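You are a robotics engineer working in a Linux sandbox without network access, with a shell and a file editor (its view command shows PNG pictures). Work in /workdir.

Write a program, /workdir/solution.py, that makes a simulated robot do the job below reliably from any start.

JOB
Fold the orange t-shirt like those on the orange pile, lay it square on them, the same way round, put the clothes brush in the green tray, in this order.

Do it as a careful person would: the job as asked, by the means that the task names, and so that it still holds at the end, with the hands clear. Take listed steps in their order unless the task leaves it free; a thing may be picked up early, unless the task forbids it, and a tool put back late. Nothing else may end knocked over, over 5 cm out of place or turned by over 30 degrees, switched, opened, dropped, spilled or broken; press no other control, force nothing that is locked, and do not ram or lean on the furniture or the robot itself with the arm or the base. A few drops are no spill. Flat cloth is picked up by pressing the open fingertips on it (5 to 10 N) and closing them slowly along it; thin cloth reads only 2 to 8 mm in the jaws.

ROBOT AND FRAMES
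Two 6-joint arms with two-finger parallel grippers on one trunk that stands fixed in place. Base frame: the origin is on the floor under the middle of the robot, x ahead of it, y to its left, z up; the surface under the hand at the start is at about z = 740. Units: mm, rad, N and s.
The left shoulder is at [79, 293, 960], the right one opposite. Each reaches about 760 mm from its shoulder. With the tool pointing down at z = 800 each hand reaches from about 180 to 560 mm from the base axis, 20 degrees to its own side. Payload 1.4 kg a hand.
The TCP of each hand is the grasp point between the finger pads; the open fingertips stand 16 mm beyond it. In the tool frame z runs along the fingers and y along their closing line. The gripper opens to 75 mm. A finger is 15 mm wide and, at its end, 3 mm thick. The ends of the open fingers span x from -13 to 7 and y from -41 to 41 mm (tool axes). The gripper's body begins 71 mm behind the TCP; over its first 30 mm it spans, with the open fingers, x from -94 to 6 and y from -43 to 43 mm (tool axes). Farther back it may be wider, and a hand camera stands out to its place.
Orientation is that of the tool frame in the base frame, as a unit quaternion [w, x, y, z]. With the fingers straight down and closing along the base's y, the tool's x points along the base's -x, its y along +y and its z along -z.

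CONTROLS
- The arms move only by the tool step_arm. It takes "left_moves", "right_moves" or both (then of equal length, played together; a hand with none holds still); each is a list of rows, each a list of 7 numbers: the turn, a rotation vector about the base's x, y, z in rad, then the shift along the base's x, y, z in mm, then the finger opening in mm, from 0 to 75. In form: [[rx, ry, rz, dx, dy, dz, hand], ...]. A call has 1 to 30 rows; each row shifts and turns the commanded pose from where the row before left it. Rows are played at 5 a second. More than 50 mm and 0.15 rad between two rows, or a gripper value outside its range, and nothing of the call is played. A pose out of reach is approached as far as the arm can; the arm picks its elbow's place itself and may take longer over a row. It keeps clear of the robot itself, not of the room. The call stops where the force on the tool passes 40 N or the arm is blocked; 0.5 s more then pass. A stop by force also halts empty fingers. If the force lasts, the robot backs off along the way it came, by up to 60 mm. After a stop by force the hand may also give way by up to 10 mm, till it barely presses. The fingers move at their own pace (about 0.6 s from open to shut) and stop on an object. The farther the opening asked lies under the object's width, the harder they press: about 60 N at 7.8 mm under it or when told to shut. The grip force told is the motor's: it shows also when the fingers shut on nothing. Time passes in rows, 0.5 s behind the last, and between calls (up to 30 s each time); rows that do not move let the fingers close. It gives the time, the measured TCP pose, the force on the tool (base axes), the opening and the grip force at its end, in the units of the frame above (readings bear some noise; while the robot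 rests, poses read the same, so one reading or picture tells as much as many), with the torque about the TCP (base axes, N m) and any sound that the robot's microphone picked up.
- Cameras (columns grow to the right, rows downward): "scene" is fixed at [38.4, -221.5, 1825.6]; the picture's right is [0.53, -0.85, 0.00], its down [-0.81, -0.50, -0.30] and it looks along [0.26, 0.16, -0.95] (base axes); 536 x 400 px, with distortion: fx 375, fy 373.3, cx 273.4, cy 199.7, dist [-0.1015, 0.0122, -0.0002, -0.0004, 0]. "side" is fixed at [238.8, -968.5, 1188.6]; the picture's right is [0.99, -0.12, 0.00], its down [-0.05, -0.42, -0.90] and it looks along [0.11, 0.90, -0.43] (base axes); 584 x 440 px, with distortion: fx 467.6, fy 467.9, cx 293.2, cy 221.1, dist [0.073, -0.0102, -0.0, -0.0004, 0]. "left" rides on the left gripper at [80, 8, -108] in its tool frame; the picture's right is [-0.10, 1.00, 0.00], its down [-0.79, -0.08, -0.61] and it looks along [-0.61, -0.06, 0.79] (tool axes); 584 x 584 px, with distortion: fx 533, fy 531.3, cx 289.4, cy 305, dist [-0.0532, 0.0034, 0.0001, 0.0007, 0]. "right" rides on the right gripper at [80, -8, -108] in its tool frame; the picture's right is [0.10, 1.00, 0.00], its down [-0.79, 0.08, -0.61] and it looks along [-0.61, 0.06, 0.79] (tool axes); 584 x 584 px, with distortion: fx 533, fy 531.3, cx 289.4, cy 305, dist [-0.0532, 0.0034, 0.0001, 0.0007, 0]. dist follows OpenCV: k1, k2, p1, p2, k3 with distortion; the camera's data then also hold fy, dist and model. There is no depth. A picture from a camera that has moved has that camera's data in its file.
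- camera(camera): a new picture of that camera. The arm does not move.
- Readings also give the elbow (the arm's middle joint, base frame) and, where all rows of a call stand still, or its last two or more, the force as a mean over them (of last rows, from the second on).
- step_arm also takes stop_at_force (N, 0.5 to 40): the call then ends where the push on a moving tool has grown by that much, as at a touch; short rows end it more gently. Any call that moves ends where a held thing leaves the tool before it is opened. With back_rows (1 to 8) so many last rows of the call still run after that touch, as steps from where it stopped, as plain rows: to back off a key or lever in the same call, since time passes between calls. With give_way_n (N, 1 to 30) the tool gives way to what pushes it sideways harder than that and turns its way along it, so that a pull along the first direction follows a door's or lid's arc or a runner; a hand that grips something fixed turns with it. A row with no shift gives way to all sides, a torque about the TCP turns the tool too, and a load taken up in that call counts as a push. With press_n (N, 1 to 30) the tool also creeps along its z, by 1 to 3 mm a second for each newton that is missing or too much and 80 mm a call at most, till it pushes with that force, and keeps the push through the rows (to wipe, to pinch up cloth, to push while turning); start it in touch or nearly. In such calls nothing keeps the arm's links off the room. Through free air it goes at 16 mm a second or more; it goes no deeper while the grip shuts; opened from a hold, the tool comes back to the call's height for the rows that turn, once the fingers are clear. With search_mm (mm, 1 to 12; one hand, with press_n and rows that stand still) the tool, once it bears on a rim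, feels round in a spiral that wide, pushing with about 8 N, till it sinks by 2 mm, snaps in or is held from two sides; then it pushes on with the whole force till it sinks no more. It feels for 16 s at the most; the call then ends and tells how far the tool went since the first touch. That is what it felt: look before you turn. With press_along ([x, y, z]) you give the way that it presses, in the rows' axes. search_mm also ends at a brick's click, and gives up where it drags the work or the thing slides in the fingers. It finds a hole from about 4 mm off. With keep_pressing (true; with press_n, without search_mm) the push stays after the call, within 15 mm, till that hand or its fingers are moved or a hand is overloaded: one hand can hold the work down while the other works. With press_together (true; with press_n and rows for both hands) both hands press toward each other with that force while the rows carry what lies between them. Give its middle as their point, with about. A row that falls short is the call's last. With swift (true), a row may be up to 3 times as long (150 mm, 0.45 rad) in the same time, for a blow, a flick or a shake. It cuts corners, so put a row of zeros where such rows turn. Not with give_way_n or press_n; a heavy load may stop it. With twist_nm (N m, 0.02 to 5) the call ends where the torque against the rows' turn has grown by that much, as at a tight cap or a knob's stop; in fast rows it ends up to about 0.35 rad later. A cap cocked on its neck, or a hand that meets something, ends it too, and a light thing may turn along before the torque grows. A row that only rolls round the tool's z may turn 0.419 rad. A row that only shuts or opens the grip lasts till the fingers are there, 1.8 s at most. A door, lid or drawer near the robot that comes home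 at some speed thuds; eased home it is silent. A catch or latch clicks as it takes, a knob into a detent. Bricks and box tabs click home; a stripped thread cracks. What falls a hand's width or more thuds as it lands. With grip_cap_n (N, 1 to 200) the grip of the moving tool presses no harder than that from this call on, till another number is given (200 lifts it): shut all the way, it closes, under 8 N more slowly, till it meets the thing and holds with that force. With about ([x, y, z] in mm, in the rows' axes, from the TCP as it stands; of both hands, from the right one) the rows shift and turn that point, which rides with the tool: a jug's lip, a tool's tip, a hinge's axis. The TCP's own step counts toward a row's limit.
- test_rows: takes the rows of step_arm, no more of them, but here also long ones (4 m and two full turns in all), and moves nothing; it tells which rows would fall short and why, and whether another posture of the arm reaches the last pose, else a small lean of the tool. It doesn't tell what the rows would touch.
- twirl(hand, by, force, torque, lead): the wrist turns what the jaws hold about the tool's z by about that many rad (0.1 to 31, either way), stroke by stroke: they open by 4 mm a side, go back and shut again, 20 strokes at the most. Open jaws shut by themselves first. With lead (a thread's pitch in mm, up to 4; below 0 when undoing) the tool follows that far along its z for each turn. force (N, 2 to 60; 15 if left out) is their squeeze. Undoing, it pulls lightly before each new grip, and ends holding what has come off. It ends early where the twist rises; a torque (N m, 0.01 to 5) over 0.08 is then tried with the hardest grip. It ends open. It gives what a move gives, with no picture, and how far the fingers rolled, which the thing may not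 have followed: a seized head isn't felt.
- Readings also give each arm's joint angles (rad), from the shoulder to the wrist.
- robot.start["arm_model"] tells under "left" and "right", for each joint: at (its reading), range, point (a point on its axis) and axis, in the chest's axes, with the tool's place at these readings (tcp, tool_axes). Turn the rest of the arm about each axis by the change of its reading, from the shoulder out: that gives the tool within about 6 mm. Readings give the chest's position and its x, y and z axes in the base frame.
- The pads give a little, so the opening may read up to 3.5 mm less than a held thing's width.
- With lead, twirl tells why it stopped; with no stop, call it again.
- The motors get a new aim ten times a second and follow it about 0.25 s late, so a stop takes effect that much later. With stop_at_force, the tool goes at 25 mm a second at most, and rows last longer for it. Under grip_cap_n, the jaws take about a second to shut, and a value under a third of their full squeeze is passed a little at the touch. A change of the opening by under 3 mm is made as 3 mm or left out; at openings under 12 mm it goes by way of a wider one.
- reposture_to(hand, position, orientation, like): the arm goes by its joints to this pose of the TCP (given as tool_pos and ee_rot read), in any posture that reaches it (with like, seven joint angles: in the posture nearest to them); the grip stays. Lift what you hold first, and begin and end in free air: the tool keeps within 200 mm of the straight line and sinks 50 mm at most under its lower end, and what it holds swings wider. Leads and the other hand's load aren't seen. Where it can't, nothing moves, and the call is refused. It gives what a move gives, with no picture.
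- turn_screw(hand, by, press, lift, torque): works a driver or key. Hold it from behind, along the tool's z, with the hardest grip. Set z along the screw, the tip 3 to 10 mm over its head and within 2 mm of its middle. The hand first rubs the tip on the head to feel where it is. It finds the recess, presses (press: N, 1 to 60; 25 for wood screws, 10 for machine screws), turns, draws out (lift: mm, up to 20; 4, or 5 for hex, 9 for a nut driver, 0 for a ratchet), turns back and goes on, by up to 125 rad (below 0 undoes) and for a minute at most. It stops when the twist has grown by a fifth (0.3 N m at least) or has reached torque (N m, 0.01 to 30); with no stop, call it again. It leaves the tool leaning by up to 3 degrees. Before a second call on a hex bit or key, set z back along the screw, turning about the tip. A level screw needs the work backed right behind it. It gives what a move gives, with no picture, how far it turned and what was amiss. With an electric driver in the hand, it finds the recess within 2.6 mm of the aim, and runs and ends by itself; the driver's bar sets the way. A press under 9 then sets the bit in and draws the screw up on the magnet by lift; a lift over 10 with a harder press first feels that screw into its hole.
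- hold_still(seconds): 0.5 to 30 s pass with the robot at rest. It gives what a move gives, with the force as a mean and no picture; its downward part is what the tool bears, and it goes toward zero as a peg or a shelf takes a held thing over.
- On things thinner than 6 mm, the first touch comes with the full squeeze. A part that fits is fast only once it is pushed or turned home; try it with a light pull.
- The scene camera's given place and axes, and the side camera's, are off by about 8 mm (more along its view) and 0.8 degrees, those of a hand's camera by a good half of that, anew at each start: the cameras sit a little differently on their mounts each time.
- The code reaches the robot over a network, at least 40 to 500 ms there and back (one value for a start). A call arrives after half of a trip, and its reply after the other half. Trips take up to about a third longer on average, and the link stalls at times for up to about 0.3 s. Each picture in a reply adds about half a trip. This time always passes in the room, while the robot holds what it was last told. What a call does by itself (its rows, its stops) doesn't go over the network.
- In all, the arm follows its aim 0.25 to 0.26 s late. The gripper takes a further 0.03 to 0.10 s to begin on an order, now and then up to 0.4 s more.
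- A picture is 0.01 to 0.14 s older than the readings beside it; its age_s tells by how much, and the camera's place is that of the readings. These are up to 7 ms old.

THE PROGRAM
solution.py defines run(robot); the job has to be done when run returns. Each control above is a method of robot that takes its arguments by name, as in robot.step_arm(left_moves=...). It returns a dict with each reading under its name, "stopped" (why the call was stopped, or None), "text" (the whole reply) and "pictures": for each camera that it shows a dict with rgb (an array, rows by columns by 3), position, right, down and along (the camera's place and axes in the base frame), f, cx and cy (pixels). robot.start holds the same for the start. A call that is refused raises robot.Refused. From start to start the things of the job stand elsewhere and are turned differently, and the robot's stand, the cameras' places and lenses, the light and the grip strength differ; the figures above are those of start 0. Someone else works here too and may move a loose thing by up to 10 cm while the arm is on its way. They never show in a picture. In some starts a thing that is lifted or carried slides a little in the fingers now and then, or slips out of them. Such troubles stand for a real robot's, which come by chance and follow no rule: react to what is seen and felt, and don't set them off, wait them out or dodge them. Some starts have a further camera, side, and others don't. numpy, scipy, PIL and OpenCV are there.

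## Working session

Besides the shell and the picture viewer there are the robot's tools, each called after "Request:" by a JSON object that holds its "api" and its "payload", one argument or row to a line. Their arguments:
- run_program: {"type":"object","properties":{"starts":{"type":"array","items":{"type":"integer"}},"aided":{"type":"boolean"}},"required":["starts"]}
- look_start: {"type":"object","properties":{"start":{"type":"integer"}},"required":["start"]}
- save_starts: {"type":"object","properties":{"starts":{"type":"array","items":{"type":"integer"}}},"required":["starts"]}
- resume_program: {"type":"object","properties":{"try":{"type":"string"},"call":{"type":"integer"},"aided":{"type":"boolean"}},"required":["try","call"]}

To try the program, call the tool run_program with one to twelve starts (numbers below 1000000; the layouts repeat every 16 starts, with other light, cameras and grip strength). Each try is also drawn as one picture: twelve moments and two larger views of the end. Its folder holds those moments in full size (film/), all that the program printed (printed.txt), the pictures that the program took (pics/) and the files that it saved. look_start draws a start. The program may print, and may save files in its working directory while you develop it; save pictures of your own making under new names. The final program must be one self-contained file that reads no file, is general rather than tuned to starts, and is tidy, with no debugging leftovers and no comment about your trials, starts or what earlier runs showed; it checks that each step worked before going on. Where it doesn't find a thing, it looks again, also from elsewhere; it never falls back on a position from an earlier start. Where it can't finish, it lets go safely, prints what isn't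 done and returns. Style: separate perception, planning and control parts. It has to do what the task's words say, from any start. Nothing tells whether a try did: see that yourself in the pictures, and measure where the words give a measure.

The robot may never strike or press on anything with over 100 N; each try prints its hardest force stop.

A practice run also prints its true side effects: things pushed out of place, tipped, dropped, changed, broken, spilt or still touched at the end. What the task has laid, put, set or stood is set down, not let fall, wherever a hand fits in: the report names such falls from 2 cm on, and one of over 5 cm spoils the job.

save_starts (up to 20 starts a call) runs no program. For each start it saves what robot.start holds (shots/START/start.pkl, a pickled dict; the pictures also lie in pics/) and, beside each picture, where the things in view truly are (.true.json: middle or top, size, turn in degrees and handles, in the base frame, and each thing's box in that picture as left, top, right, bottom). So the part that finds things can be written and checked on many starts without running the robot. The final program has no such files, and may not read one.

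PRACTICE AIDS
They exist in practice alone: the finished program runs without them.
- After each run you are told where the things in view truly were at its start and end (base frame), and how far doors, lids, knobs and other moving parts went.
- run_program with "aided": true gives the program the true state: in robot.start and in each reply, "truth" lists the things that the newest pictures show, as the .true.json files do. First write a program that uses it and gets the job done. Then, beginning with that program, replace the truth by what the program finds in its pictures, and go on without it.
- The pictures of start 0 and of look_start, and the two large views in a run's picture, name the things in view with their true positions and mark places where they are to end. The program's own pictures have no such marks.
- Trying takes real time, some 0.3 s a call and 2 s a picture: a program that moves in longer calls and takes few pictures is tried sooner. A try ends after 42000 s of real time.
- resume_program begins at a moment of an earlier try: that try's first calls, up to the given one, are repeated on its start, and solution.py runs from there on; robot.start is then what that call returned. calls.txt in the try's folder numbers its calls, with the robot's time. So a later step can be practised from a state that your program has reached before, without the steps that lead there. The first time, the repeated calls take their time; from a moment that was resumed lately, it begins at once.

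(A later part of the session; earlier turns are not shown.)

```bash
cd /workdir && cat src/0_head.py src/1_perception.py
```

```text
"""Fold the orange t-shirt, lay it on the orange pile, put the clothes brush in the green tray.

The shirt stays print up throughout. It is slid round until it lies crosswise, both sides are
folded under, the strip is slid on until its collar points away, and it is lifted by its middle
line, which halves it, and laid on the pile. Units: mm, rad, N; base frame.
"""
import contextlib
import itertools
import math
from dataclasses import dataclass, replace
from functools import cached_property, partial

import cv2
import numpy as np
from scipy import ndimage
from scipy.optimize import least_squares
from scipy.spatial.distance import cdist
from scipy.spatial.transform import Rotation

SIDES = ("left", "right")
SIGN = {"left": 1, "right": -1}
TABLE = 740.0
CLOTH = TABLE + 2.0
UP = np.array([0.0, 0.0, 1.0])
FINGERTIP = 16.0
OPEN = 75.0
rad = math.radians


class Trouble(Exception):
    """A step that cannot be finished."""


def wrap(angle, period=2 * math.pi):
    return (angle + period / 2) % period - period / 2


def direction(angle):
    return np.array([math.cos(angle), math.sin(angle), 0.0])


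@dataclass(frozen=True)
class Patch:
    """A rectangle on a level plane; a garment's heading points to its collar."""
    x: float
    y: float
    heading: float
    length: float
    width: float
    z: float = CLOTH

    @property
    def centre(self):
        return np.array([self.x, self.y, self.z])

    @property
    def along(self):
        return direction(self.heading)

    @property
    def across(self):
        return direction(self.heading + math.pi / 2)

    def at(self, along, across, up=0.0):
        return self.centre + along * self.along + across * self.across + up * UP

    def local(self, points):
        return (np.asarray(points)[..., :2] - self.centre[:2]) @ np.array([self.along[:2], self.across[:2]]).T

    def distance(self, points):
        return np.linalg.norm(np.maximum(abs(self.local(points)) - [self.length / 2, self.width / 2], 0), axis=-1)

    def holds(self, points, margin=0.0):
        return self.distance(points) <= margin

    def corners(self):
        return np.array([self.at(a * self.length / 2, b * self.width / 2) for a in (-1, 1) for b in (-1, 1)])

    def moved(self, along=0.0, across=0.0, turn=0.0, **changes):
        x, y, _ = self.at(along, across)
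        return replace(self, x=x, y=y, heading=self.heading + turn, **changes)

    def shifted(self, by):
        return replace(self, x=self.x + by[0], y=self.y + by[1])

    def toward(self, other, share):
        x, y, z = self.centre + (other.centre - self.centre) * share
        return replace(self, x=x, y=y, z=z, heading=self.heading + wrap(other.heading - self.heading) * share)
# ---------------------------------------------------------------------------- perception

WORKSPACE = Patch(520.0, 0.0, 0.0, 720.0, 1500.0)
FIRST_LOOK = Patch(480.0, 0.0, 0.0, 450.0, 700.0)
SEAM_STEP = 1.5
PACKET = 14.0       # thickness of a folded shirt at its collar
TIP_CORNERS = np.array([[7.0, -39.0, FINGERTIP], [7.0, 39.0, FINGERTIP]])


class View:
    """A picture with its camera; shift corrects the camera's given place."""

    def __init__(self, picture, shift=0.0):
        self.rgb = np.asarray(picture["rgb"], np.float32)
        self.position = np.array(picture["position"], float) + shift
        self.axes = np.array([picture["right"], picture["down"], picture["along"]], float)
        self.focal = np.array([picture["f"], picture.get("fy", picture["f"])], float)
        self.middle = np.array([picture["cx"], picture["cy"]], float)
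        self.distortion = picture.get("dist", [0.0] * 5)

    def project(self, points):
        x, y, depth = np.moveaxis((points - self.position) @ self.axes.T, -1, 0)
        x, y = np.clip([x, y] / np.maximum(depth, 1e-3), -1.3, 1.3)
        k1, k2, p1, p2, k3 = self.distortion
        r2 = x * x + y * y
        gain = 1 + r2 * (k1 + r2 * (k2 + r2 * k3))
        u = x * gain + 2 * p1 * x * y + p2 * (r2 + 2 * x * x)
        v = y * gain + 2 * p2 * x * y + p1 * (r2 + 2 * y * y)
        return np.stack([u, v], -1) * self.focal + self.middle


class Plan:
    """What a view shows of a patch, as if seen from straight above, with the white set neutral."""

    def __init__(self, view, patch, step):
        self.step = step
        along, across = np.meshgrid(*[np.arange(-round(size / 2 / step), round(size / 2 / step) + 1) * step
                                      for size in (patch.length, patch.width)], indexing="ij")
        self.points = patch.centre + along[..., None] * patch.along + across[..., None] * patch.across
        pixels = view.project(self.points).astype(np.float32)
        self.seen = ((pixels >= 0) & (pixels <= np.array(view.rgb.shape[1::-1]) - 1)).all(-1)
        rgb = cv2.remap(cv2.GaussianBlur(view.rgb, (0, 0), 0.6), pixels[..., 0], pixels[..., 1], cv2.INTER_LINEAR)
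        floor = rgb.min(-1) * self.seen
        white = np.median(rgb[floor >= np.percentile(floor, 88)], axis=0)
        self.red, self.green, self.blue = np.moveaxis(rgb / np.maximum(white, 1.0), -1, 0) * self.seen
        self.warmth = (self.red - self.blue) / np.maximum(self.red, 0.05)
        self.hue = (self.green - self.blue) / np.maximum(self.red - self.blue, 0.01)

    def orange(self):
        mask = (self.warmth > 0.33) & (self.hue < 0.43) & (self.red > 0.3)
        return ndimage.binary_fill_holes(ndimage.binary_closing(mask))

    def wooden(self):
        return (self.warmth > 0.28) & (self.hue > 0.42) & (self.hue < 0.8) & (self.red > 0.42)

    def greenish(self):
        return (self.green - np.maximum(self.red, self.blue) > 0.18 * self.green) & (self.green > 0.2)

    def paleness(self):
        return np.clip(self.blue / np.maximum(self.red, 0.05), 0, 1).astype(np.float32)

    def depth(self, mask):
        return cv2.distanceTransform(mask.astype(np.uint8), cv2.DIST_L2, cv2.DIST_MASK_PRECISE) * self.step

    def blobs(self, mask, least_area):
        """The connected parts of a mask, the largest first."""
        labels, _ = ndimage.label(mask)
        areas = np.bincount(labels.ravel())[1:] * self.step ** 2
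        return [labels == i + 1 for i in np.argsort(-areas) if areas[i] >= least_area]


def around(patch, margin, **changes):
    return replace(patch, length=patch.length + 2 * margin, width=patch.width + 2 * margin, **changes)


def enclosing(points):
    """The smallest rectangle round some points of a level plane."""
    (x, y), (first, second), angle = cv2.minAreaRect(points[:, :2].astype(np.float32))
    heading = wrap(rad(angle + (90 if second > first else 0)), math.pi)
    return Patch(x, y, heading, max(first, second), min(first, second), points[0, 2])


def edges(points, patch, stations):
    """The right and the left edge of a shape at some stations along a patch."""
    along, across = patch.local(points).T
    slices = [across[abs(along - station) < 4] for station in stations]
    return np.array([(part.min(), part.max()) if len(part) else (np.nan, np.nan) for part in slices]).T


def straight_line(stations, values):
    """Slope and offset of a line through the values, unmoved by a few strays."""
    known = np.isfinite(values)
    if known.sum() < len(values) / 2:
        return 0.0, 0.0
    return least_squares(lambda line: np.polyval(line, stations[known]) - values[known], [0.0, 0.0],
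                         loss="soft_l1", f_scale=1.5).x


def square_up(points, patch):
    """Lay a patch on a shape's middle line, from end to end, as wide as its hem half."""
    for _ in range(3):
        low, high = np.percentile(patch.local(points)[:, 0], [0.2, 99.9])
        patch = patch.moved(along=(low + high) / 2, length=high - low)
        stations = np.linspace(-0.45, 0.38, 40) * patch.length
        right, left = edges(points, patch, stations)
        slope, offset = straight_line(stations, (left + right) / 2)
        patch = patch.moved(across=offset, turn=math.atan(slope), width=np.nanmedian((left - right)[stations < 0]))
    return patch


def align_to_side(points, patch):
    """Lay a flat shirt's patch on a shirt of which only the hem and the left side are unfolded."""
    stations = np.linspace(-0.45, 0.0, 25) * patch.length
    for _ in range(3):
        slope, offset = straight_line(stations, edges(points, patch, stations)[1])
        patch = patch.moved(across=offset - patch.width / 2, turn=math.atan(slope))
    return patch.moved(along=np.percentile(patch.local(points)[:, 0], 0.2) + patch.length / 2)


def mirror_axis(plan, mask):
    """The heading of a flat shirt: along its axis of symmetry, toward the wider end."""
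    points = plan.points[mask][::7, :2]
    centre = points.mean(0)
    hull = set(map(tuple, np.round(points / 12).astype(int)))

    def match(angle):
        normal = direction(angle + math.pi / 2)[:2]
        mirrored = points - 2 * np.outer((points - centre) @ normal, normal)
        return sum(cell in hull for cell in map(tuple, np.round(mirrored / 12).astype(int)))

    patch = Patch(*centre, max(np.radians(np.arange(0, 180, 3)), key=match), 0.0, 0.0)
    along, across = patch.local(points).T
    return patch if np.average(along, weights=across ** 4) > 0 else patch.moved(turn=-math.pi)


def find_garments(view):
    """The flat shirt and, roughly, the orange pile."""
    plan = Plan(view, WORKSPACE, 2.5)
    orange = plan.orange()
    cores = plan.blobs(plan.depth(orange) > 60, 400)
    if len(cores) < 2:
        return None
    pile = around(enclosing(plan.points[cores[1]]), 60)
    rest = next(blob for blob in plan.blobs(orange & ~pile.holds(plan.points, 6), 400) if blob[cores[0]].any())
    return square_up(plan.points[rest], mirror_axis(plan, rest)), pile


def garment_points(view, guess, pile):
    """The points of the garment that lies about where guess is."""
    plan = Plan(view, around(guess, 230), 2.0)
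    blobs = plan.blobs(plan.orange() & ~pile.holds(plan.points, 14), 20000)
    return plan.points[blobs[0]] if blobs else None


def find_print(view, patch):
    """The middle of the boldest part of the print on a garment."""
    plan = Plan(view, around(patch, 60), 2.0)
    inside = (plan.depth(plan.orange()) > 25) & patch.holds(plan.points)
    if not inside.any():
        return None
    pale = (plan.paleness() - np.median(plan.paleness()[inside])) * inside
    boldness = cv2.GaussianBlur(pale, (0, 0), 18 / plan.step)
    return plan.points.reshape(-1, 3)[boldness.argmax()]


def find_pile(view, guess):
    """The top of the pile that lies about where guess is; its print lies toward the folded end."""
    plan = Plan(view, around(guess, 160), 1.5)
    orange = plan.orange()
    depth = plan.depth(orange)
    cores = [core for core in plan.blobs(depth > 60, 400) if enclosing(plan.points[core]).length < 150]
    if not cores:
        return None
    core = min(cores, key=lambda blob: np.linalg.norm(plan.points[blob].mean(0) - guess.centre))
    top = orange & around(enclosing(plan.points[core]), 64).holds(plan.points)
    points = plan.points[top]
    inside = top & (depth > 12)
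    ink = np.maximum(plan.paleness()[inside] - np.median(plan.paleness()[inside]) - 0.12, 0)
    if ink.sum() == 0:
        return None
    middle = np.average(plan.points[inside], axis=0, weights=ink)
    pile = enclosing(points)
    collarward = plan.points[inside].mean(0) - middle
    pile = max((pile.moved(turn=k * math.pi / 2) for k in range(4)), key=lambda patch: patch.along @ collarward)
    for _ in range(2):
        stations = np.linspace(-0.3, 0.2, 20) * pile.length
        slopes = [straight_line(stations, edge)[0] for edge in edges(points, pile, stations)]
        pile = pile.moved(turn=math.atan(np.mean(slopes)))
    low, high = np.percentile(pile.local(points), [0.3, 99.7], axis=0)
    flank = (pile.local(view.position) - pile.local(middle)) * (pile.z - TABLE - 12) / (view.position[2] - pile.z)
    low, high = low - np.minimum(flank, 0), high - np.maximum(flank, 0)
    pile = pile.moved(along=(low[0] + high[0]) / 2, across=pile.local(middle)[1], length=high[0] - low[0],
                      width=high[1] - low[1])
    return replace(pile, heading=wrap(pile.heading))


def seams(view, patch):
    """The fine shading of the orange cloth in a patch, in steps of SEAM_STEP."""
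    plan = Plan(view, patch, SEAM_STEP)
    cloth = (plan.warmth > 0.33) & (plan.hue < 0.43) & (plan.red > 0.2)
    cloth = ndimage.binary_erosion(cloth, iterations=2).astype(np.float32)
    shade = np.log(np.maximum(plan.red, 0.05)).astype(np.float32)
    fine, coarse = (cv2.GaussianBlur(shade * cloth, (0, 0), blur) / (cv2.GaussianBlur(cloth, (0, 0), blur) + 1e-4)
                    for blur in (1.0, 4.0))
    return np.clip(fine - coarse, -0.08, 0.08) * cloth


def collar_offset(bare, covered, pile):
    """How far the collar of a shirt laid on the pile lies from that of the pile's top (along, across)."""
    reach = 36
    search = around(pile.moved(along=pile.length / 2 - 38, length=42.0, width=108.0), reach * SEAM_STEP)
    collar = seams(bare, search)[reach:-reach, reach:-reach]
    laid = seams(covered, replace(search, z=pile.z + PACKET))[:-reach // 2]
    best = (0.4, None)
    for degrees in range(-15, 16, 5):
        turn = cv2.getRotationMatrix2D(((collar.shape[1] - 1) / 2, 0.8 * collar.shape[0]), degrees, 1.0)
        scores = cv2.matchTemplate(laid, cv2.warpAffine(collar, turn, collar.shape[::-1]), cv2.TM_CCOEFF_NORMED)
        if scores.max() > best[0]:
            best = (scores.max(), (np.array(np.unravel_index(scores.argmax(), scores.shape)) - reach) * SEAM_STEP)
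    return best[1]


def overhang(view, pile):
    """How far the cloth on the pile reaches out beyond it."""
    plan = Plan(view, around(pile, 160), 2.5)
    blobs = plan.blobs(ndimage.binary_opening(plan.orange(), iterations=2), 20000)
    return pile.distance(plan.points[blobs[0]]).max() if blobs else None


def find_box(plan, mask, lengths, widths, least_share):
    """The largest rectangle of about the given size, on a light ground, that a part of a mask fills enough."""
    light = np.maximum(plan.red, plan.green) > 0.45
    for blob in plan.blobs(ndimage.binary_opening(ndimage.binary_closing(mask, iterations=2), iterations=2), 900):
        box = enclosing(plan.points[blob])
        filled = blob.sum() * plan.step ** 2 > least_share * box.length * box.width
        sized = lengths[0] < box.length < lengths[1] and widths[0] < box.width < widths[1]
        if filled and sized and light[box.holds(plan.points, 50) & ~blob].mean() > 0.55:
            return box
    return None


def find_brush(view, region):
    plan = Plan(view, region, 2.0)
    return find_box(plan, plan.wooden(), (85, 150), (8, 62), 0.6)


def find_tray(view, region):
    plan = Plan(view, region, 2.0)
    return find_box(plan, plan.greenish(), (135, 230), (60, 125), 0.25)


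def has_moved(before, now, region, colour):
    """Whether a colour shows where it did not before; what the arms hide counts for nothing."""
    earlier, later = Plan(before, region, 2.5), Plan(now, region, 2.5)
    return bool(later.blobs(colour(later) & (earlier.depth(~colour(earlier)) > 6), 300))


def mount_error(picture, tcp, axes):
    """How far a hand camera sits from its given place (tool axes), told by the open fingertips."""
    view = View(picture)
    corners = tcp + TIP_CORNERS @ axes.T
    red = cv2.GaussianBlur(view.rgb[..., 0], (0, 0), 1.0)
    tips = []
    for column, row in np.round(view.project(corners)).astype(int):
        window = red[row - 60:row + 110, column - 70:column + 70]
        dark, light = np.percentile(window, [3, 75])
        labels, _ = ndimage.label(window < dark + 0.4 * (light - dark))
        rows, columns = np.nonzero(labels == np.bincount(labels[-1], minlength=2)[1:].argmax() + 1)
        if len(rows) < 500 or rows.min() == 0:
            return None
        tips.append([column - 70 + columns[rows <= rows.min() + 4].mean(), row - 60 + rows.min()])
    found = least_squares(lambda error: (view.project(corners - axes @ error) - tips).ravel(), np.zeros(3))
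    return found.x if np.linalg.norm(found.x) < 18 and abs(found.fun).max() < 8 else None


def scene_error(scene, close, spot, level):
    """What must be added to the scene camera's places, told by a print that a hand camera sees
    at the touched spot; level is that spot's true height."""
    near = Plan(close, Patch(*spot[:2], 0.0, 130.0, 130.0, spot[2]), 0.5)
    clear = ndimage.binary_erosion(near.red > 0.55 * np.percentile(near.red[near.seen], 70), iterations=6)
    clear = clear.astype(np.float32)
    pale = cv2.GaussianBlur(near.paleness() * clear, (0, 0), 5) / (cv2.GaussianBlur(clear, (0, 0), 5) + 1e-6)
    pale, clear = pale[::2, ::2], clear[::2, ::2]
    far = Plan(scene, Patch(*spot[:2], 0.0, 230.0, 230.0, level), 1.0).paleness()
    best = (0.6, None)
    for degrees in range(-8, 9, 2):
        turn = cv2.getRotationMatrix2D((65, 65), degrees, 1.0)
        scores = cv2.matchTemplate(far, cv2.warpAffine(pale, turn, pale.shape), cv2.TM_CCOEFF_NORMED,
                                   mask=cv2.warpAffine(clear, turn, pale.shape, flags=cv2.INTER_NEAREST))
        scores = np.nan_to_num(scores, posinf=0, neginf=0)
        if scores.max() > best[0]:
            best = (scores.max(), np.array([*(50 - np.array(np.unravel_index(scores.argmax(), scores.shape))), 0.0]))
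    return best[1]
```

```bash
cd /workdir && cat src/2_planning.py src/3_control.py
```

```text
# ---------------------------------------------------------------------------- planning

FINGERS_DOWN = np.diag([-1.0, 1.0, -1.0])
HAND_BALLS = np.array([[80, 0, -108], [-82, 31, -83], [-82, -31, -83], [-6, 31, -83], [-6, -31, -83],
                       [-44, 0, -135], [-44, 0, -175]], float)
HAND_RADII = np.array([35, 15, 15, 15, 15, 38, 42], float)
DECK_CORNER = np.array([155.0, 460.0, 870.0])   # of the platform that carries the arms
CRUISE = TABLE + 125.0
REST_RADIUS = 205.0
MOST_ROLL = rad(67)
PARK_BEARINGS = {"left": (10, 35, -15, -45), "right": (10, 35, 60, 80, -15, -45)}   # degrees outward; a wall is left

# How dearly yaw, lean and roll are given up where a pose is out of reach.
ANY_ATTITUDE = (1.0, 0.3, 0.5)
LEVEL_JAWS = (1.0, 0.3, 3.0)
STEADY_LEAN = (1.0, 1.0, 0.4)

HOLD_SPAN = 50.0        # from the strip's middle line to each hand
HOLD_SLACK = -4.0
HOLD_LEAN = rad(34)
HANG_LEAN = rad(25)
LAY_ROLL = rad(18)
LAY_BEYOND = 50.0
LAY_INSET = 22.0
LAY_LEFT = 12.0
LAY_HEIGHT = 26.0
MOST_AIM = np.array([20.0, 40.0])
SLIDE_STRETCH = 0.05
SLIDE_LAG = rad(6)
ACROSS_SAG = 5.0        # of the left arm where it stretches across to the pile


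@dataclass(frozen=True)
class SideFold:
    line: dict          # left of the shirt's middle line at each hand, as a share of its width
    lifts: dict         # how high each hand lifts that line
    swing: float        # how far inward it is carried
    overrun: float      # how far past its place it is laid back, which pulls the flap straight
    most_left: float    # the share of the shirt's width that may show afterwards


SIDE_FOLDS = (SideFold({"left": -0.19, "right": -0.205}, {"left": 180.0, "right": 180.0}, 150.0, 40.0, 0.92),
              SideFold({"left": 0.245, "right": 0.28}, {"left": 150.0, "right": 160.0}, 150.0, 15.0, 0.78))


@dataclass(frozen=True, eq=False)
class Pose:
    """The fingertips' place; yaw turns the hand, lean tips the fingers forward, roll to the left."""
    tip: np.ndarray
    yaw: float
    lean: float = 0.0
    roll: float = 0.0

    @property
    def attitude(self):
        return np.array([self.yaw, self.lean, self.roll])

    @cached_property
    def axes(self):
        (cy, cl, cr), (sy, sl, sr) = np.cos(self.attitude), np.sin(self.attitude)
        return (np.array([[cy, -sy, 0], [sy, cy, 0], [0, 0, 1]]) @ np.array([[1, 0, 0], [0, cr, -sr], [0, sr, cr]])
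                @ np.array([[cl, 0, -sl], [0, 1, 0], [sl, 0, cl]]) @ FINGERS_DOWN)

    @property
    def tcp(self):
        return self.tip - FINGERTIP * self.axes[:, 2]

    @property
    def balls(self):
        return self.tcp + HAND_BALLS @ self.axes.T

    def shifted(self, by):
        return replace(self, tip=self.tip + by)

    def toward(self, other, share):
        return pose_of(self.tip + (other.tip - self.tip) * share,
                       Rotation.from_rotvec(self.turn_to(other) * share).as_matrix() @ self.axes)

    def turn_to(self, other):
        return Rotation.from_matrix(other.axes @ self.axes.T).as_rotvec()


def pose_of(tip, axes, near_yaw=0.0):
    yaw, roll, back = Rotation.from_matrix(axes @ FINGERS_DOWN).as_euler("ZXY")
    return Pose(tip, near_yaw + wrap(yaw - near_yaw), -back, roll)


class Arm:
    """The geometry of one arm, taken from the robot's arm model."""

    def __init__(self, model, chest):
        points, axes = np.array(model["point"]) + chest, np.array(model["axis"])
        tcp, tool = np.array(model["tcp"]) + chest, np.array(model["tool_axes"])
        wrist = points[5] + axes[5] * ((points[6] - points[5]) @ axes[5])
        self.base = np.array([*points[0, :2], points[1, 2]])
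        self.offset, self.upper, self.fore, self.link = np.linalg.norm(
            np.diff([self.base, points[1], points[3], points[4], wrist], axis=0), axis=1)
        self.wrist = tool @ (wrist - tcp)
        joints = [1, 3, 4, 5, 6]
        limits = np.array(model["range"])[joints]
        self.play = (limits[:, 1] - limits[:, 0]) / 2 - 0.04
        self.middle = limits.mean(1) - np.array(model["at"])[joints] + self.solve(tcp, tool.T)[0]
        self.middle[3:] = 0.0

    def solve(self, tcp, axes):
        """The angles from the shoulder out, the reach to spare, and the joints' places."""
        wrist = tcp + axes @ self.wrist
        bearing = self.bearing(wrist)
        out, sideways = direction(bearing), direction(bearing + math.pi / 2)
        fingers = axes[:, 2]
        lean = math.atan2(fingers @ out, -fingers[2])
        shoulder = self.base + self.offset * out
        forearm_end = wrist - self.link * (math.sin(lean) * out - math.cos(lean) * UP)
        ahead, height = (forearm_end - shoulder) @ out, forearm_end[2] - shoulder[2]
        span, slope = math.hypot(ahead, height), math.atan2(height, ahead)
        upper = slope + corner_angle(self.upper, span, self.fore)
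        fore = slope - corner_angle(self.fore, span, self.upper)
        back = -(math.cos(lean) * out + math.sin(lean) * UP)
        angles = np.array([math.pi / 2 - upper, upper - fore, fore + math.pi / 2 - lean,
                           math.asin(max(-1.0, min(1.0, fingers @ sideways))),
                           math.atan2(-axes[:, 1] @ back, axes[:, 0] @ back)])
        elbow = shoulder + self.upper * (math.cos(upper) * out + math.sin(upper) * UP)
        return angles, self.upper + self.fore - span, np.array([shoulder, elbow, forearm_end, wrist, tcp])

    def bearing(self, point):
        return math.atan2(point[1] - self.base[1], point[0] - self.base[0])

    def margins(self, pose, other=None):
        """The room left, in about mm, to the arm's limits, the table, the robot and the other hand."""
        angles, spare, _ = self.solve(pose.tcp, pose.axes)
        balls = pose.balls
        off_deck = abs(balls) - DECK_CORNER
        rooms = [[spare - 6, 200 * (MOST_ROLL - abs(pose.roll))], 200 * (self.play - abs(angles - self.middle)),
                 balls[:, 2] - HAND_RADII - TABLE + 4,
                 np.linalg.norm((balls - self.base)[:, :2], axis=1) - HAND_RADII - 55,
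                 np.linalg.norm(np.maximum(off_deck, 0), axis=1) + np.minimum(off_deck.max(1), 0) - HAND_RADII - 20]
        if other is not None:
            rooms.append((cdist(balls, other.balls) - HAND_RADII).min(1) - HAND_RADII - 6)
        return np.concatenate(rooms)

    def misfits(self, attitude, wish, weights, other):
        lacking = np.maximum(0, 8 - self.margins(Pose(wish.tip, *attitude), other))
        return np.concatenate([weights * (attitude - wish.attitude), 0.2 * lacking])

    def fit(self, wish, weights=ANY_ATTITUDE, other=None):
        """The pose at the wished place whose attitude is the nearest one that the arm can take."""
        if not self.misfits(wish.attitude, wish, weights, other).any():
            return wish
        bearing = self.bearing(wish.tip)
        guesses = ([np.clip(wish.yaw, bearing - 1.8, bearing + 1.8), wish.lean, wish.roll],
                   [np.clip(wish.yaw, bearing - 0.8, bearing + 0.8), 0.7, 0.0])
        fits = [least_squares(self.misfits, guess, args=(wish, weights, other), max_nfev=30) for guess in guesses]
        return Pose(wish.tip, *min(fits, key=lambda found: found.cost).x)

    def strain(self, wish, weights=ANY_ATTITUDE):
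        """How far a wished pose lies from one that the arm can take."""
        return np.linalg.norm(self.misfits(self.fit(wish, weights).attitude, wish, weights, None))


def corner_angle(first, second, opposite):
    return math.acos(max(-1.0, min(1.0, (first ** 2 + second ** 2 - opposite ** 2) / (2 * first * second))))


def fitted(arms, stage, weights=ANY_ATTITUDE):
    """A stage (a pose for each hand that moves) brought within reach, the hands clear of each other."""
    poses, other = {}, None
    for side, wish in stage.items():
        other = poses[side] = arms[side].fit(wish, weights[side] if isinstance(weights, dict) else weights, other)
    return poses


def shifted(stage, by):
    return {side: pose.shifted(by) for side, pose in stage.items()}


def in_steps(stages, speed):
    """The stages with enough between them that no step is longer than speed."""
    steps = stages[:1]
    for start, goal in zip(stages, stages[1:]):
        count = math.ceil(max(max(np.linalg.norm(goal[side].tip - start[side].tip) / speed,
                                  np.linalg.norm(start[side].turn_to(goal[side])) / 0.12, 1) for side in goal))
        steps += [{side: start[side].toward(goal[side], (i + 1) / count) for side in goal} for i in range(count)]
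    return steps


def plan_route(arms, start, goal):
    """Up, across above all things on the table and clear of the shoulders, and down."""
    def waypoint(side, share):
        first, last = start[side], goal[side]
        tip = first.tip + (last.tip - first.tip) * share
        out = (tip - arms[side].base) * [1, 1, 0]
        return Pose(tip + UP * max(0, CRUISE - tip[2]) + out * max(0, REST_RADIUS / np.linalg.norm(out) - 1),
                    *(first.attitude + (last.attitude - first.attitude) * share))

    stages = [{side: waypoint(side, share) for side in goal} for share in np.linspace(0, 1, 7)]
    return [fitted(arms, stage) for stage in stages + [goal]]


def rest_pose(arms, side, outward=10.0):
    arm, bearing = arms[side], SIGN[side] * rad(outward)
    return arm.fit(Pose(arm.base + REST_RADIUS * direction(bearing), bearing, rad(5)))


def plan_parks(arms, eye, patches):
    """Places to rest the arms, those first that hide the least of some patches from a camera."""
    def hidden(side, pose):
        joints = arms[side].solve(pose.tcp, pose.axes)[2]
        points = np.concatenate([*(np.linspace(a, b, 6) for a, b in zip(joints, joints[1:])), pose.balls])
        scale = (eye[2] - TABLE) / (eye[2] - points[:, 2])
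        shadow = eye + (points - eye) * scale[:, None]
        return sum((np.maximum(0, 60 * scale - patch.distance(shadow)) ** 2).sum() for patch in patches)

    ranked = {side: sorted((rest_pose(arms, side, outward) for outward in PARK_BEARINGS[side]),
                           key=partial(hidden, side)) for side in SIDES}
    return [dict(zip(SIDES, poses)) for poses in zip(*ranked.values())]


def plan_slide(arms, start, goal, holds, bulge=0.0):
    """Stages for fingertips that press on a garment, draw it taut and slide it from start to goal.

    holds gives (along, across, yaw) on the garment for each hand; a yaw of None is left to the arm.
    """
    shares = np.linspace(0, 1, 9)
    patches = [start.toward(goal, share) for share in shares]
    patches = [replace(patch, y=patch.y + bulge * 6.75 * share * (1 - share) ** 2)
               for patch, share in zip(patches, shares)]
    halfway = patches[len(patches) // 2]
    yaws = {side: arms[side].bearing(halfway.at(along, across)) - halfway.heading if yaw is None else yaw
            for side, (along, across, yaw) in holds.items()}
    stretches = 1 + SLIDE_STRETCH * np.minimum(1, 0.4 * np.sign(shares) + shares)
    weights = {side: ANY_ATTITUDE if yaw is None else LEVEL_JAWS for side, (_, _, yaw) in holds.items()}
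    return [fitted(arms, {side: Pose(patch.at(along * stretch, across), patch.heading + yaws[side], rad(10))
                          for side, (along, across, _) in holds.items()}, weights)
            for patch, stretch in zip(patches, stretches)]


def shirt_holds(shirt):
    return {"left": (-0.33 * shirt.length, -0.36 * shirt.width, None),
            "right": (0.36 * shirt.length, 0.32 * shirt.width, None)}


def strip_holds(strip):
    return {"left": (-0.37 * strip.length, 3.0, 0.0), "right": (0.25 * strip.length, 0.0, None)}


def fold_pinches(shirt, line, width):
    """The left hand at the hem and the right one at the shoulder, the jaws closing across a fold line."""
    return {"left": Pose(shirt.at(23 - shirt.length / 2, line["left"] * width), shirt.heading),
            "right": Pose(shirt.at(shirt.length / 2 - 26, line["right"] * width), shirt.heading + math.pi)}


def crosswise_place(arms, shirt):
    """Where to fold the sides: with the near sleeve on the table, as far as the arms reach."""
    def cost(ahead):
        place = replace(shirt, x=shirt.x + ahead, y=shirt.y - 15, heading=-math.pi / 2)
        pinches = fold_pinches(place.moved(across=-SIDE_FOLDS[0].overrun), SIDE_FOLDS[1].line, shirt.width)
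        return max(arms[side].strain(pose, LEVEL_JAWS) for side, pose in pinches.items()) + abs(ahead - 30) / 700, place

    return min(map(cost, range(-45, 31, 15)), key=lambda choice: choice[0])[1]


def plan_side_fold(arms, pinches, outward, fold):
    """Stages that lift a fold line till its flap hangs, and stages that lay it back on the flap."""
    def stage(out, share, gap=0.0):
        return fitted(arms, {side: pose.shifted(outward * out + UP * (fold.lifts[side] * share + gap))
                             for side, pose in pinches.items()})

    lift = [stage(fold.swing * (math.cos(angle) - 1), math.sin(angle)) for angle in np.radians([30, 45, 60, 75, 90])]
    lay = [stage((fold.swing + fold.overrun) * share - fold.swing, 1 - share, 8 * share)
           for share in np.linspace(0, 1, 7)[1:]]
    return lift, lay


def middle_hold(line, span, lean=HOLD_LEAN, roll=0.0):
    """The hands facing each other on the strip's middle line, the jaws closing across that line."""
    return {side: Pose(line.at(0, SIGN[side] * span), line.heading - SIGN[side] * math.pi / 2, lean, SIGN[side] * roll)
            for side in SIDES}


def lengthwise_place(arms, strip, pile, near_edge):
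    """Where to pick the strip up: collar away, clear of the pile, in good reach of both hands."""
    def cost(heading, y):
        x = max(strip.x - 30, near_edge + 0.37 * strip.length + 5)
        place = replace(strip, x=x, y=y, heading=heading)
        hold = middle_hold(place.moved(turn=-SLIDE_LAG), HOLD_SPAN)
        strain = 2.5 * max(arms[side].strain(pose, LEVEL_JAWS) for side, pose in hold.items())
        strain += 0.08 * max(0, np.linalg.norm((place.at(0.25 * strip.length, 0) - arms["right"].base)[:2]) - 640) / 50
        gap = pile.distance(np.linspace(*place.corners()[::2], 12)).min()
        return strain + 0.3 * abs(heading - strip.heading) + abs(y - strip.y) / 1500 + max(0, 25 - gap) / 50, place

    choices = itertools.product(np.radians([-20, -10, 0]), strip.y + np.array([-90, -60, -30, 0, 30]))
    return min(itertools.starmap(cost, choices), key=lambda choice: choice[0])[1]


def plan_half_fold(arms, strip, pile, aim):
    """Stages that lift the strip by its middle line, carry it past the pile, lay it back on it and leave.

    aim moves the collar along and across the pile: the upper half follows the hands' line, the lower their path.
    """
    span = HOLD_SPAN - HOLD_SLACK
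    drop = strip.length / 2 + 14
    hanging = replace(strip, z=pile.z + drop + 15)
    lean, turn = HOLD_LEAN + HANG_LEAN, aim[1] / 210
    for beyond in np.arange(LAY_BEYOND, -31, -10):
        start = pile.moved(pile.length / 2 + beyond, LAY_LEFT - 0.7 * aim[1], turn, z=pile.z + drop - 26)
        wish = middle_hold(start, span, lean, LAY_ROLL)["left"]
        if arms["left"].strain(wish, STEADY_LEAN) < 0.2 + 0.015 * (LAY_BEYOND - beyond):
            break
    end = pile.moved(LAY_INSET + aim[0] - pile.length / 2, 0.3 * aim[1], turn, z=pile.z + LAY_HEIGHT)
    lift = [middle_hold(strip.toward(hanging, share), span, HOLD_LEAN + HANG_LEAN * share)
            for share in np.linspace(0, 1, 6)[1:]]
    carry = [middle_hold(hanging.toward(replace(start, z=hanging.z), share), span, lean, LAY_ROLL * share)
             for share in np.linspace(0, 1, 10)[1:]]
    lay = [middle_hold(start.toward(end, share), span, HOLD_LEAN + HANG_LEAN * min(1, 2.5 - 2.15 * share), LAY_ROLL)
           for share in np.linspace(0, 1, 8)]
    leave = [middle_hold(end.moved(along=-20 * share, z=end.z + 80 * share), span + 20 * share,
                         roll=LAY_ROLL * (1 - share)) for share in (0.3, 1.0)]
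    for stage in carry + lay + leave:
        stage["left"] = stage["left"].shifted(UP * ACROSS_SAG)
    return [[fitted(arms, stage, STEADY_LEAN) for stage in stages] for stages in (lift, carry, lay, leave)]


def plan_transfer(arm, brush, place):
    """The poses at which a hand takes the brush across its middle and sets it down, equally tilted."""
    def cost(yaws, lean, roll):
        poses = [Pose(patch.centre * [1, 1, 0] + UP * (patch.z + 10), yaw, lean, roll)
                 for patch, yaw in zip((brush, place), yaws)]
        lacking = sum(max(0, 12 - arm.margins(pose.shifted(UP * up)).min()) for pose in poses for up in (0, 70))
        twist = sum(abs(pose.yaw - arm.bearing(pose.tip)) for pose in poses)
        return lacking + abs(lean) + 3 * abs(roll) + 0.05 * twist, poses

    yaws = itertools.product(*[wrap(patch.heading, math.pi) + np.array([-math.pi, 0, math.pi]) for patch in (brush, place)])
    yaws = [pair for pair in yaws
            if all(abs(yaw - arm.bearing(patch.centre)) < 2.1 for yaw, patch in zip(pair, (brush, place)))]
    choices = itertools.product(yaws, np.radians(range(0, 46, 5)), np.radians([0, -12, 12]))
    return min(itertools.starmap(cost, choices), key=lambda choice: choice[0])[1]


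def moved_with(pose, before, after):
    """A pose at the middle of a patch, after that has been moved."""
    return replace(pose.shifted(after.centre - before.centre), yaw=pose.yaw + wrap(after.heading - before.heading, math.pi))
# ---------------------------------------------------------------------------- control

MOST_ROWS = 30
PRESS_DOWN = {"press_along": [0, 0, -1]}


class Rig:
    """Moves the hands through stages and keeps the latest readings."""

    def __init__(self, robot):
        self.robot = robot
        self.reading = robot.start
        chest = np.array(robot.start["chest position"], float)
        self.arms = {side: Arm(robot.start["arm_model"][side], chest) for side in SIDES}
        self.opening = dict.fromkeys(SIDES, OPEN)
        self.bias = dict.fromkeys(SIDES, np.zeros(3))       # corrects a hand's readings
        self.mount = dict.fromkeys(SIDES, np.zeros(3))      # corrects its camera's place, in tool axes

    def correct(self, side, bias):
        self.arms[side].base += bias - self.bias[side]
        self.bias[side] = bias

    def pose(self, side):
        w, x, y, z = self.reading[f"{side}_ee_rot"]
        axes = Rotation.from_quat([x, y, z, w]).as_matrix()
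        tip = np.array(self.reading[f"{side}_tool_pos"]) + FINGERTIP * axes[:, 2] + self.bias[side]
        return pose_of(tip, axes, self.arms[side].bearing(tip))

    def stage(self, sides=SIDES):
        return {side: self.pose(side) for side in sides}

    def width(self, side):
        return self.reading[f"{side}_width"]

    def off(self, stage):
        return max(np.linalg.norm(self.pose(side).tip - pose.tip) for side, pose in stage.items())

    def picture(self, camera):
        return self.robot.camera(camera=camera)["pictures"][camera]

    def hand_view(self, side, find_mount=False):
        picture, pose = self.picture(side), self.pose(side)
        mount = mount_error(picture, pose.tcp - self.bias[side], pose.axes) if find_mount else None
        if mount is not None:
            self.mount[side] = mount
        return View(picture, self.bias[side] + pose.axes @ self.mount[side])

    def play(self, rows, **options):
        moves = {f"{side}_moves": np.array(rows[side], float).tolist() for side in rows}
        self.reading = self.robot.step_arm(**moves, **options)
        return self.reading["stopped"]

    def grip(self, openings, rows=2, **options):
        self.opening.update(openings)
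        return self.play({side: [[0] * 6 + [opening]] * rows for side, opening in openings.items()}, **options)

    def follow(self, stages, speed=40.0, pause=0, **options):
        """Move through the stages, going on from where a call fell short; gives the reason of a stop."""
        sides = list(stages[0])
        steps = in_steps([self.stage(sides), *stages], speed) + stages[-1:] * pause
        setbacks = 0
        while len(steps) > 1:
            part, steps = steps[:MOST_ROWS + 1], steps[min(MOST_ROWS, len(steps) - 1):]
            rows = {side: [[*a[side].turn_to(b[side]), *(b[side].tcp - a[side].tcp), self.opening[side]]
                           for a, b in zip(part, part[1:])] for side in sides}
            if self.play(rows, **options):
                return self.reading["stopped"]
            if self.off(part[-1]) > 40:
                setbacks += 1
                if setbacks > 4:
                    raise Trouble("an arm cannot go where it is needed")
                reached = min(range(len(part)), key=lambda i: self.off(part[i]))
                steps = in_steps([self.stage(sides), *part[reached + 1 + setbacks:-1], *steps], speed)
        return None

    def move(self, stages, speed=40.0, pause=0, **options):
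        stopped = self.follow(stages, speed, pause, **options)
        if stopped:
            raise Trouble(stopped)

    def travel(self, goal, openings=None, speed=42.0):
        self.opening.update(openings or {})
        self.move(plan_route(self.arms, self.stage(goal), goal), speed)

    def rise(self, sides, height=70.0):
        here = self.stage(sides)
        self.move([fitted(self.arms, shifted(here, UP * height * share)) for share in (0.35, 1.0)], 25.0)

    def lower(self, sides):
        """Go down till the hands meet something or nearly reach the table."""
        goal = {side: pose.shifted(UP * (TABLE + 12 - pose.tip[2])) for side, pose in self.stage(sides).items()}
        self.follow([fitted(self.arms, goal)], 8.0, stop_at_force=18)

    def press(self, sides, force):
        """Sink till the hands rest on something with that force."""
        for rows in (7, 3, 3, 5, 5):
            before = self.stage(sides)
            self.grip({side: self.opening[side] for side in sides}, rows, press_n=force, **PRESS_DOWN)
            if all(before[side].tip[2] - self.pose(side).tip[2] < 1.5 for side in sides):
                return

    def unload(self, sides):
        """Go straight up a little, so that arms bent by pressing spring back."""
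        self.move([shifted(self.stage(sides), UP * 26)], 13.0)

    def slide(self, stages, force):
        """Press the fingertips on cloth and draw it through the stages."""
        self.move([shifted(stages[0], UP * 6)])
        self.press(SIDES, force)
        sunk = {side: UP * (self.pose(side).tip[2] - stages[0][side].tip[2]) for side in SIDES}
        stages = [{side: pose.shifted(sunk[side]) for side, pose in stage.items()} for stage in stages[1:]]
        self.move(stages, 12.0, 2, press_n=force, **PRESS_DOWN)
        self.rise(SIDES)

    def smooth_out(self, sides, opening):
        """Undo a pinch: open the fingers along the cloth and leave it."""
        self.grip(dict.fromkeys(sides, opening), 6, press_n=6, **PRESS_DOWN)
        self.unload(sides)

    def pinch(self, stage, force, creep=0.0):
        """Press the open fingertips on cloth and close them along it; pressing pushes them ahead by creep."""
        self.move([shifted(stage, UP * 5)])
        opening = max(self.opening[side] for side in stage)
        widths, start = [opening, *np.arange(opening, 0, -5), 0, 0, 0], self.stage(stage)
        self.opening.update({side: 0.0 for side in stage})
        for _ in range(4):
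            rows = {}
            for side, pose in start.items():
                back = (pose.tip - self.pose(side).tip) * [1, 1, 0] - creep * direction(pose.yaw)
                rows[side] = [[0, 0, 0, *(back / 3 * (0 < i <= 3)), width] for i, width in enumerate(widths)]
            if not self.play(rows, press_n=force, **PRESS_DOWN):
                break
            widths = [width for width in widths if width < max(map(self.width, stage))] + [0]
```

```bash
cd /workdir && cat src/4_job.py
```

```text
# ---------------------------------------------------------------------------- the job

@dataclass(frozen=True)
class Pinch:
    opening: float
    force: float
    thickness: float    # the least that the fingers hold if they have all layers
    creep: float = 0.0  # how far that force pushes leaning fingertips ahead


SHIRT_PINCH = Pinch(50.0, 10.0, 2.6)
STRIP_PINCH = Pinch(OPEN, 15.0, 5.5, 3.0)
WAD = 16.0              # fingers that stay wider than this have jammed
COLLAR_PLACE = np.array([-3.0, -3.0])       # of a shirt that lies square, from the collar below it
COLLAR_PLAY = np.array([10.0, 7.0])
BRUSH_HEIGHT = 28.0
TRAY_FLOOR = TABLE + 4.0
TRAY_RIM = TABLE + 14.0


class Job:
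    def __init__(self, robot):
        self.rig = Rig(robot)
        self.arms = self.rig.arms
        self.scene = robot.start["pictures"]["scene"]
        self.middle_shift = np.zeros(3)     # corrections of the scene camera's place,
        self.pile_shift = np.zeros(3)       # as found at the shirt and at the pile
        self.flat = self.pile = None

    # ---- looking

    def views(self, patches, shift):
        """Views of some patches: by the scene camera with the arms out of its way, then by the hands."""
        for park in plan_parks(self.arms, np.array(self.scene["position"]), patches):
            if self.rig.off(park) > 20:
                self.rig.travel(park)
            self.scene = self.rig.picture("scene")
            yield View(self.scene, shift)
        for outward in (-45, -15, 15):
            self.rig.travel({side: rest_pose(self.arms, side, outward).shifted(UP * 100) for side in SIDES})
            for side in SIDES:
                yield self.rig.hand_view(side)

    def find(self, name, finder, patches, shift):
        for view in self.views(patches, shift):
            found = finder(view)
            if found is not None:
                return found
        raise Trouble(f"the {name} is not to be seen")

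    def disturbed(self, colour, *patches):
        """Whether something of a colour near some patches has left its place since the last look."""
        before, now = View(self.scene), View(self.rig.picture("scene"))
        return any(has_moved(before, now, around(patch, 130), colour) for patch in patches)

    def touch_print(self, side, spot, yaw, shift):
        """Rest the open fingers on a print; gives the touched spot and the scene camera's correction there."""
        pose = self.arms[side].fit(Pose(spot, yaw, rad(5)), (0.3, 0.5, 3.0))
        self.rig.travel({side: pose.shifted(UP * 14)}, {side: OPEN})
        self.rig.press([side], 5)
        close, spot = self.rig.hand_view(side, find_mount=True), self.rig.pose(side).tip
        self.rig.rise([side])
        error = scene_error(View(self.scene, shift), close, spot, CLOTH if spot[2] < TABLE + 20 else spot[2] - 3)
        return spot, shift if error is None else shift + error

    def find_garment(self, guess, align=square_up):
        def finder(view):
            points = garment_points(view, guess, self.pile)
            return None if points is None else align(points, guess)

        return self.find("shirt", finder, [around(guess, 40), self.pile], self.middle_shift)

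    def find_pile(self, garment):
        return self.find("pile", partial(find_pile, guess=self.pile), [around(garment, 40), self.pile], self.pile_shift)

    def survey(self):
        """Find the shirt and the pile; a touch tells the pile's height and the scene camera's error."""
        found = [FIRST_LOOK]
        for _ in range(2):
            found = self.find("shirt with its pile", find_garments, found, self.middle_shift)
        flat, pile = found
        pile = find_pile(View(self.scene), replace(pile, z=TABLE + 40)) or pile
        spot, self.pile_shift = self.touch_print("right", find_print(View(self.scene), pile), pile.heading, np.zeros(3))
        self.middle_shift = self.pile_shift
        self.flat = flat.shifted(self.middle_shift)
        self.pile = replace(pile, z=spot[2] - 3).shifted(self.pile_shift)

    def match_hands(self, shirt):
        """Let both hands touch the shirt's print, and bring their readings and the scene camera together."""
        spot = find_print(View(self.scene, self.middle_shift), shirt)
        shifts = {}
        for side, wish in fold_pinches(shirt, SIDE_FOLDS[0].line, shirt.width).items():
            _, shifts[side] = self.touch_print(side, spot, wish.yaw, self.middle_shift)
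            self.rig.travel({side: rest_pose(self.arms, side)})
        shift = sum(shifts.values()) / 2
        for side in SIDES:
            self.rig.correct(side, shift - shifts[side])
        shirt, self.middle_shift = shirt.shifted(shift - self.middle_shift), shift
        return shirt

    # ---- the shirt

    def approach(self, garment, stage_for, openings, align=square_up):
        """Bring the hands over a garment, anew if it or the pile is moved meanwhile; gives where it lies."""
        for attempt in range(3):
            if attempt:
                self.pile = self.find_pile(garment)
                garment = self.find_garment(garment, align)
            self.rig.travel(shifted(stage_for(garment), UP * 30), openings)
            if not self.disturbed(Plan.orange, garment, self.pile):
                break
        return garment

    def slide(self, garment, goal, holds_on, openings, bulge=0.0):
        """Slide a garment over the table till it lies near enough at goal."""
        for _ in range(3):
            garment = self.approach(garment, lambda it: plan_slide(self.arms, it, goal, holds_on(it))[0], openings)
            self.rig.slide(plan_slide(self.arms, garment, goal, holds_on(garment), bulge), 4)
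            garment = self.find_garment(goal)
            turn, shift = wrap(garment.heading - goal.heading), garment.centre - goal.centre
            if abs(turn) < rad(12) and np.linalg.norm(shift) < 45:
                return garment
            bulge = 0.0
        raise Trouble("the shirt does not slide into place")

    def take(self, garment, stage_for, pinch, align=square_up):
        """Pinch all layers of a garment with both hands; gives where it lay and the pinches' poses."""
        def pinches(it):
            return fitted(self.arms, stage_for(it), LEVEL_JAWS)

        garment = self.approach(garment, pinches, dict.fromkeys(SIDES, pinch.opening), align)
        stage, empty = pinches(garment), SIDES
        for attempt, share in enumerate((1.0, 0.75, 0.55, 0.55)):
            self.rig.pinch({side: stage[side] for side in empty}, pinch.force + attempt, pinch.creep)
            empty = [side for side in SIDES if not share * pinch.thickness <= self.rig.width(side) < WAD]
            if not empty:
                return garment, {side: pose.shifted(UP * (self.rig.pose(side).tip[2] - pose.tip[2]))
                                 for side, pose in stage.items()}
            self.rig.smooth_out(empty, min(OPEN, pinch.opening + 7.0 * (attempt + 1)))
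            for side in empty:
                stage[side] = stage[side].shifted(-0.04 * garment.local(stage[side].tip)[0] * garment.along)
        raise Trouble("the fingers get no hold of the shirt")

    def haul(self, stages, speed, pause=0):
        """Move the cloth that both hands hold, going on once after a stop if they still hold it."""
        for _ in range(2):
            stopped = self.rig.follow(stages, speed, pause)
            if min(map(self.rig.width, SIDES)) < 0.7:
                raise Trouble("the shirt has slipped out of the fingers")
            if not stopped:
                return
            stages = stages[np.argmin([self.rig.off(stage) for stage in stages]):]

    def fold_under(self, shirt, fold, align):
        """Fold one side of the shirt under; gives where the flat shirt would lie, and what is left of it."""
        line, sign = partial(fold_pinches, line=fold.line, width=self.flat.width), np.sign(fold.line["left"])
        shirt, pinches = self.take(shirt, line, SHIRT_PINCH, align)
        lift, lay = plan_side_fold(self.arms, pinches, sign * shirt.across, fold)
        self.rig.unload(SIDES)
        self.haul(lift, 30.0, 2)
        self.haul(lay, 16.0)
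        self.rig.grip(dict.fromkeys(SIDES, 30.0))
        self.rig.rise(SIDES)
        shirt = shirt.moved(across=sign * fold.overrun)
        folded = self.find_garment(shirt)
        if folded.width > fold.most_left * self.flat.width or folded.length < 0.8 * self.flat.length:
            raise Trouble("a side of the shirt is not folded under")
        return shirt, folded

    def fold_sides(self, shirt):
        """Fold the near and the far side under; gives the strip."""
        shirt, _ = self.fold_under(shirt, SIDE_FOLDS[0], square_up)
        return self.fold_under(self.find_garment(shirt, align_to_side), SIDE_FOLDS[1], align_to_side)[1]

    def lay_on_pile(self, strip):
        """Lift the strip by its middle line and lay it on the pile, anew till the collars lie on each other."""
        self.pile = self.find_pile(strip)
        strip, _ = self.take(strip, lambda it: middle_hold(replace(it, z=CLOTH + 5), HOLD_SPAN), STRIP_PINCH)
        bare, aim = View(self.scene, self.pile_shift), np.zeros(2)
        lift, carry, lay, leave = plan_half_fold(self.arms, strip, self.pile, aim)
        self.rig.unload(SIDES)
        self.haul(lift, 25.0)
        self.haul(carry, 22.0, 3)
        self.haul(lay, 14.0)
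        for _ in range(3):
            offset = collar_offset(bare, View(self.rig.picture("scene"), self.pile_shift), self.pile)
            if offset is None or (abs(offset - COLLAR_PLACE) < COLLAR_PLAY).all():
                break
            back = [shifted(stage, UP * 25) for stage in reversed(lay)]
            aim = np.clip(aim + COLLAR_PLACE - offset, -MOST_AIM, MOST_AIM)
            _, carry, lay, leave = plan_half_fold(self.arms, strip, self.pile, aim)
            self.haul(back + carry[-1:], 25.0, 3)
            self.haul(lay, 14.0)
        self.rig.grip(dict.fromkeys(SIDES, 30.0))
        self.rig.move(leave, 20.0)
        if self.find("pile", partial(overhang, pile=self.pile), [self.pile], self.pile_shift) > 70:
            raise Trouble("the shirt does not lie square on the pile")

    def stack_shirt(self):
        self.survey()
        goal = crosswise_place(self.arms, self.flat)
        shirt = self.slide(self.flat, goal, shirt_holds, dict.fromkeys(SIDES, 0.0), 10.0)
        strip = self.fold_sides(self.match_hands(shirt))
        goal = lengthwise_place(self.arms, strip, self.pile, self.flat.corners()[:, 0].min())
        self.lay_on_pile(self.slide(strip, goal, strip_holds, {"left": OPEN, "right": 0.0}))

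    # ---- the brush

    def find_brush(self, expected):
        """The brush's back; it lies higher if the brush has fallen on the pile."""
        def finder(view):
            brush = find_brush(view, replace(WORKSPACE, z=TABLE + BRUSH_HEIGHT))
            if brush is not None and self.pile.holds(brush.centre):
                return find_brush(view, around(brush, 130, z=self.pile.z + PACKET + BRUSH_HEIGHT))
            return brush

        return self.find("brush", finder, [expected], self.middle_shift)

    def find_tray(self, *patches):
        tray = self.find("tray", partial(find_tray, region=replace(WORKSPACE, z=TRAY_RIM)), patches, self.pile_shift)
        return replace(tray, z=TRAY_FLOOR)

    def take_brush(self, side, brush, place):
        """Take the brush across its middle; gives the pose that sets it down at place, or None."""
        def transfer():
            return plan_transfer(self.arms[side], replace(brush, z=brush.z - BRUSH_HEIGHT), place)

        for _ in range(3):
            pick, _ = transfer()
            self.rig.travel({side: pick.shifted(UP * 60 - 25 * direction(pick.yaw))}, {side: OPEN})
            seen = find_brush(self.rig.hand_view(side), around(brush, 130))
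            if seen is None and self.disturbed(Plan.wooden, brush):
                return None
            brush, before = seen or brush, brush
            if np.linalg.norm(brush.centre - before.centre) < 25:
                break
        pick, drop = transfer()
        self.rig.move([{side: pick.shifted(UP * 35)}])
        if not self.rig.follow([{side: pick}], 8.0, stop_at_force=18):
            self.rig.grip({side: 0.0}, 4, grip_cap_n=35)
        if 20 < self.rig.width(side) < 55:
            return drop
        self.rig.grip({side: OPEN})
        self.rig.rise([side])
        return None

    def carry_brush(self, side, brush, place, in_tray):
        """Take the brush, carry it to place and set it down, unless it slips out on the way."""
        drop = self.take_brush(side, brush, place)
        if drop is None:
            return
        held = self.rig.width(side)
        for attempt in range(3):
            if attempt:
                place, before = self.find_tray(around(place, 100)), place
                drop = self.arms[side].fit(moved_with(drop, before, place), LEVEL_JAWS)
            self.rig.follow(plan_route(self.arms, self.rig.stage([side]), {side: drop.shifted(UP * 40)}), 30.0)
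            if not (in_tray and self.rig.width(side) > held / 2 and self.disturbed(Plan.greenish, place)):
                break
        if self.rig.width(side) > held / 2:
            self.rig.follow([{side: drop.shifted(UP * 5)}], 8.0, stop_at_force=18)
            self.rig.press([side], 3)
            self.rig.grip({side: held + 14})
        self.rig.rise([side])

    def stow_brush(self):
        """The left hand brings the brush into the right hand's reach, and that puts it in the tray."""
        near_edge = self.flat.corners()[:, 0].min()
        relay = Patch(max(near_edge + 70, 330), max(0.0, self.pile.y + 220), 0.0, 120.0, 40.0, TABLE)
        expected = Patch(self.flat.x - 100, self.flat.y + 330, 0.0, 300.0, 250.0)
        for _ in range(10):
            brush = self.find_brush(expected)
            if brush.y > relay.y + 60:
                self.carry_brush("left", brush, relay, in_tray=False)
                expected = relay
                continue
            tray = self.find_tray(expected, self.pile.moved(across=-170))
            if tray.holds(brush.corners(), 6).all():
                return
            self.carry_brush("right", brush, tray, in_tray=True)
            expected = tray
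        raise Trouble("the brush does not get into the tray")

    def let_go(self):
        """Set down what the hands hold, open them and draw them back."""
        holding = [side for side in SIDES if self.rig.opening[side] == 0 and self.rig.width(side) > 0.7]
        with contextlib.suppress(Trouble, self.rig.robot.Refused):
            if holding:
                self.rig.lower(holding)
        with contextlib.suppress(Trouble, self.rig.robot.Refused):
            self.rig.grip(dict.fromkeys(SIDES, OPEN))
            self.rig.travel({side: rest_pose(self.arms, side) for side in SIDES})


def run(robot):
    job = Job(robot)
    steps = {"folding the shirt onto the pile": job.stack_shirt, "putting the brush in the tray": job.stow_brush}
    try:
        for name in list(steps):
            steps[name]()
            del steps[name]
    except (Trouble, robot.Refused) as trouble:
        print(f"Not done: {'; '.join(steps)} ({trouble}).")
        job.let_go()
```

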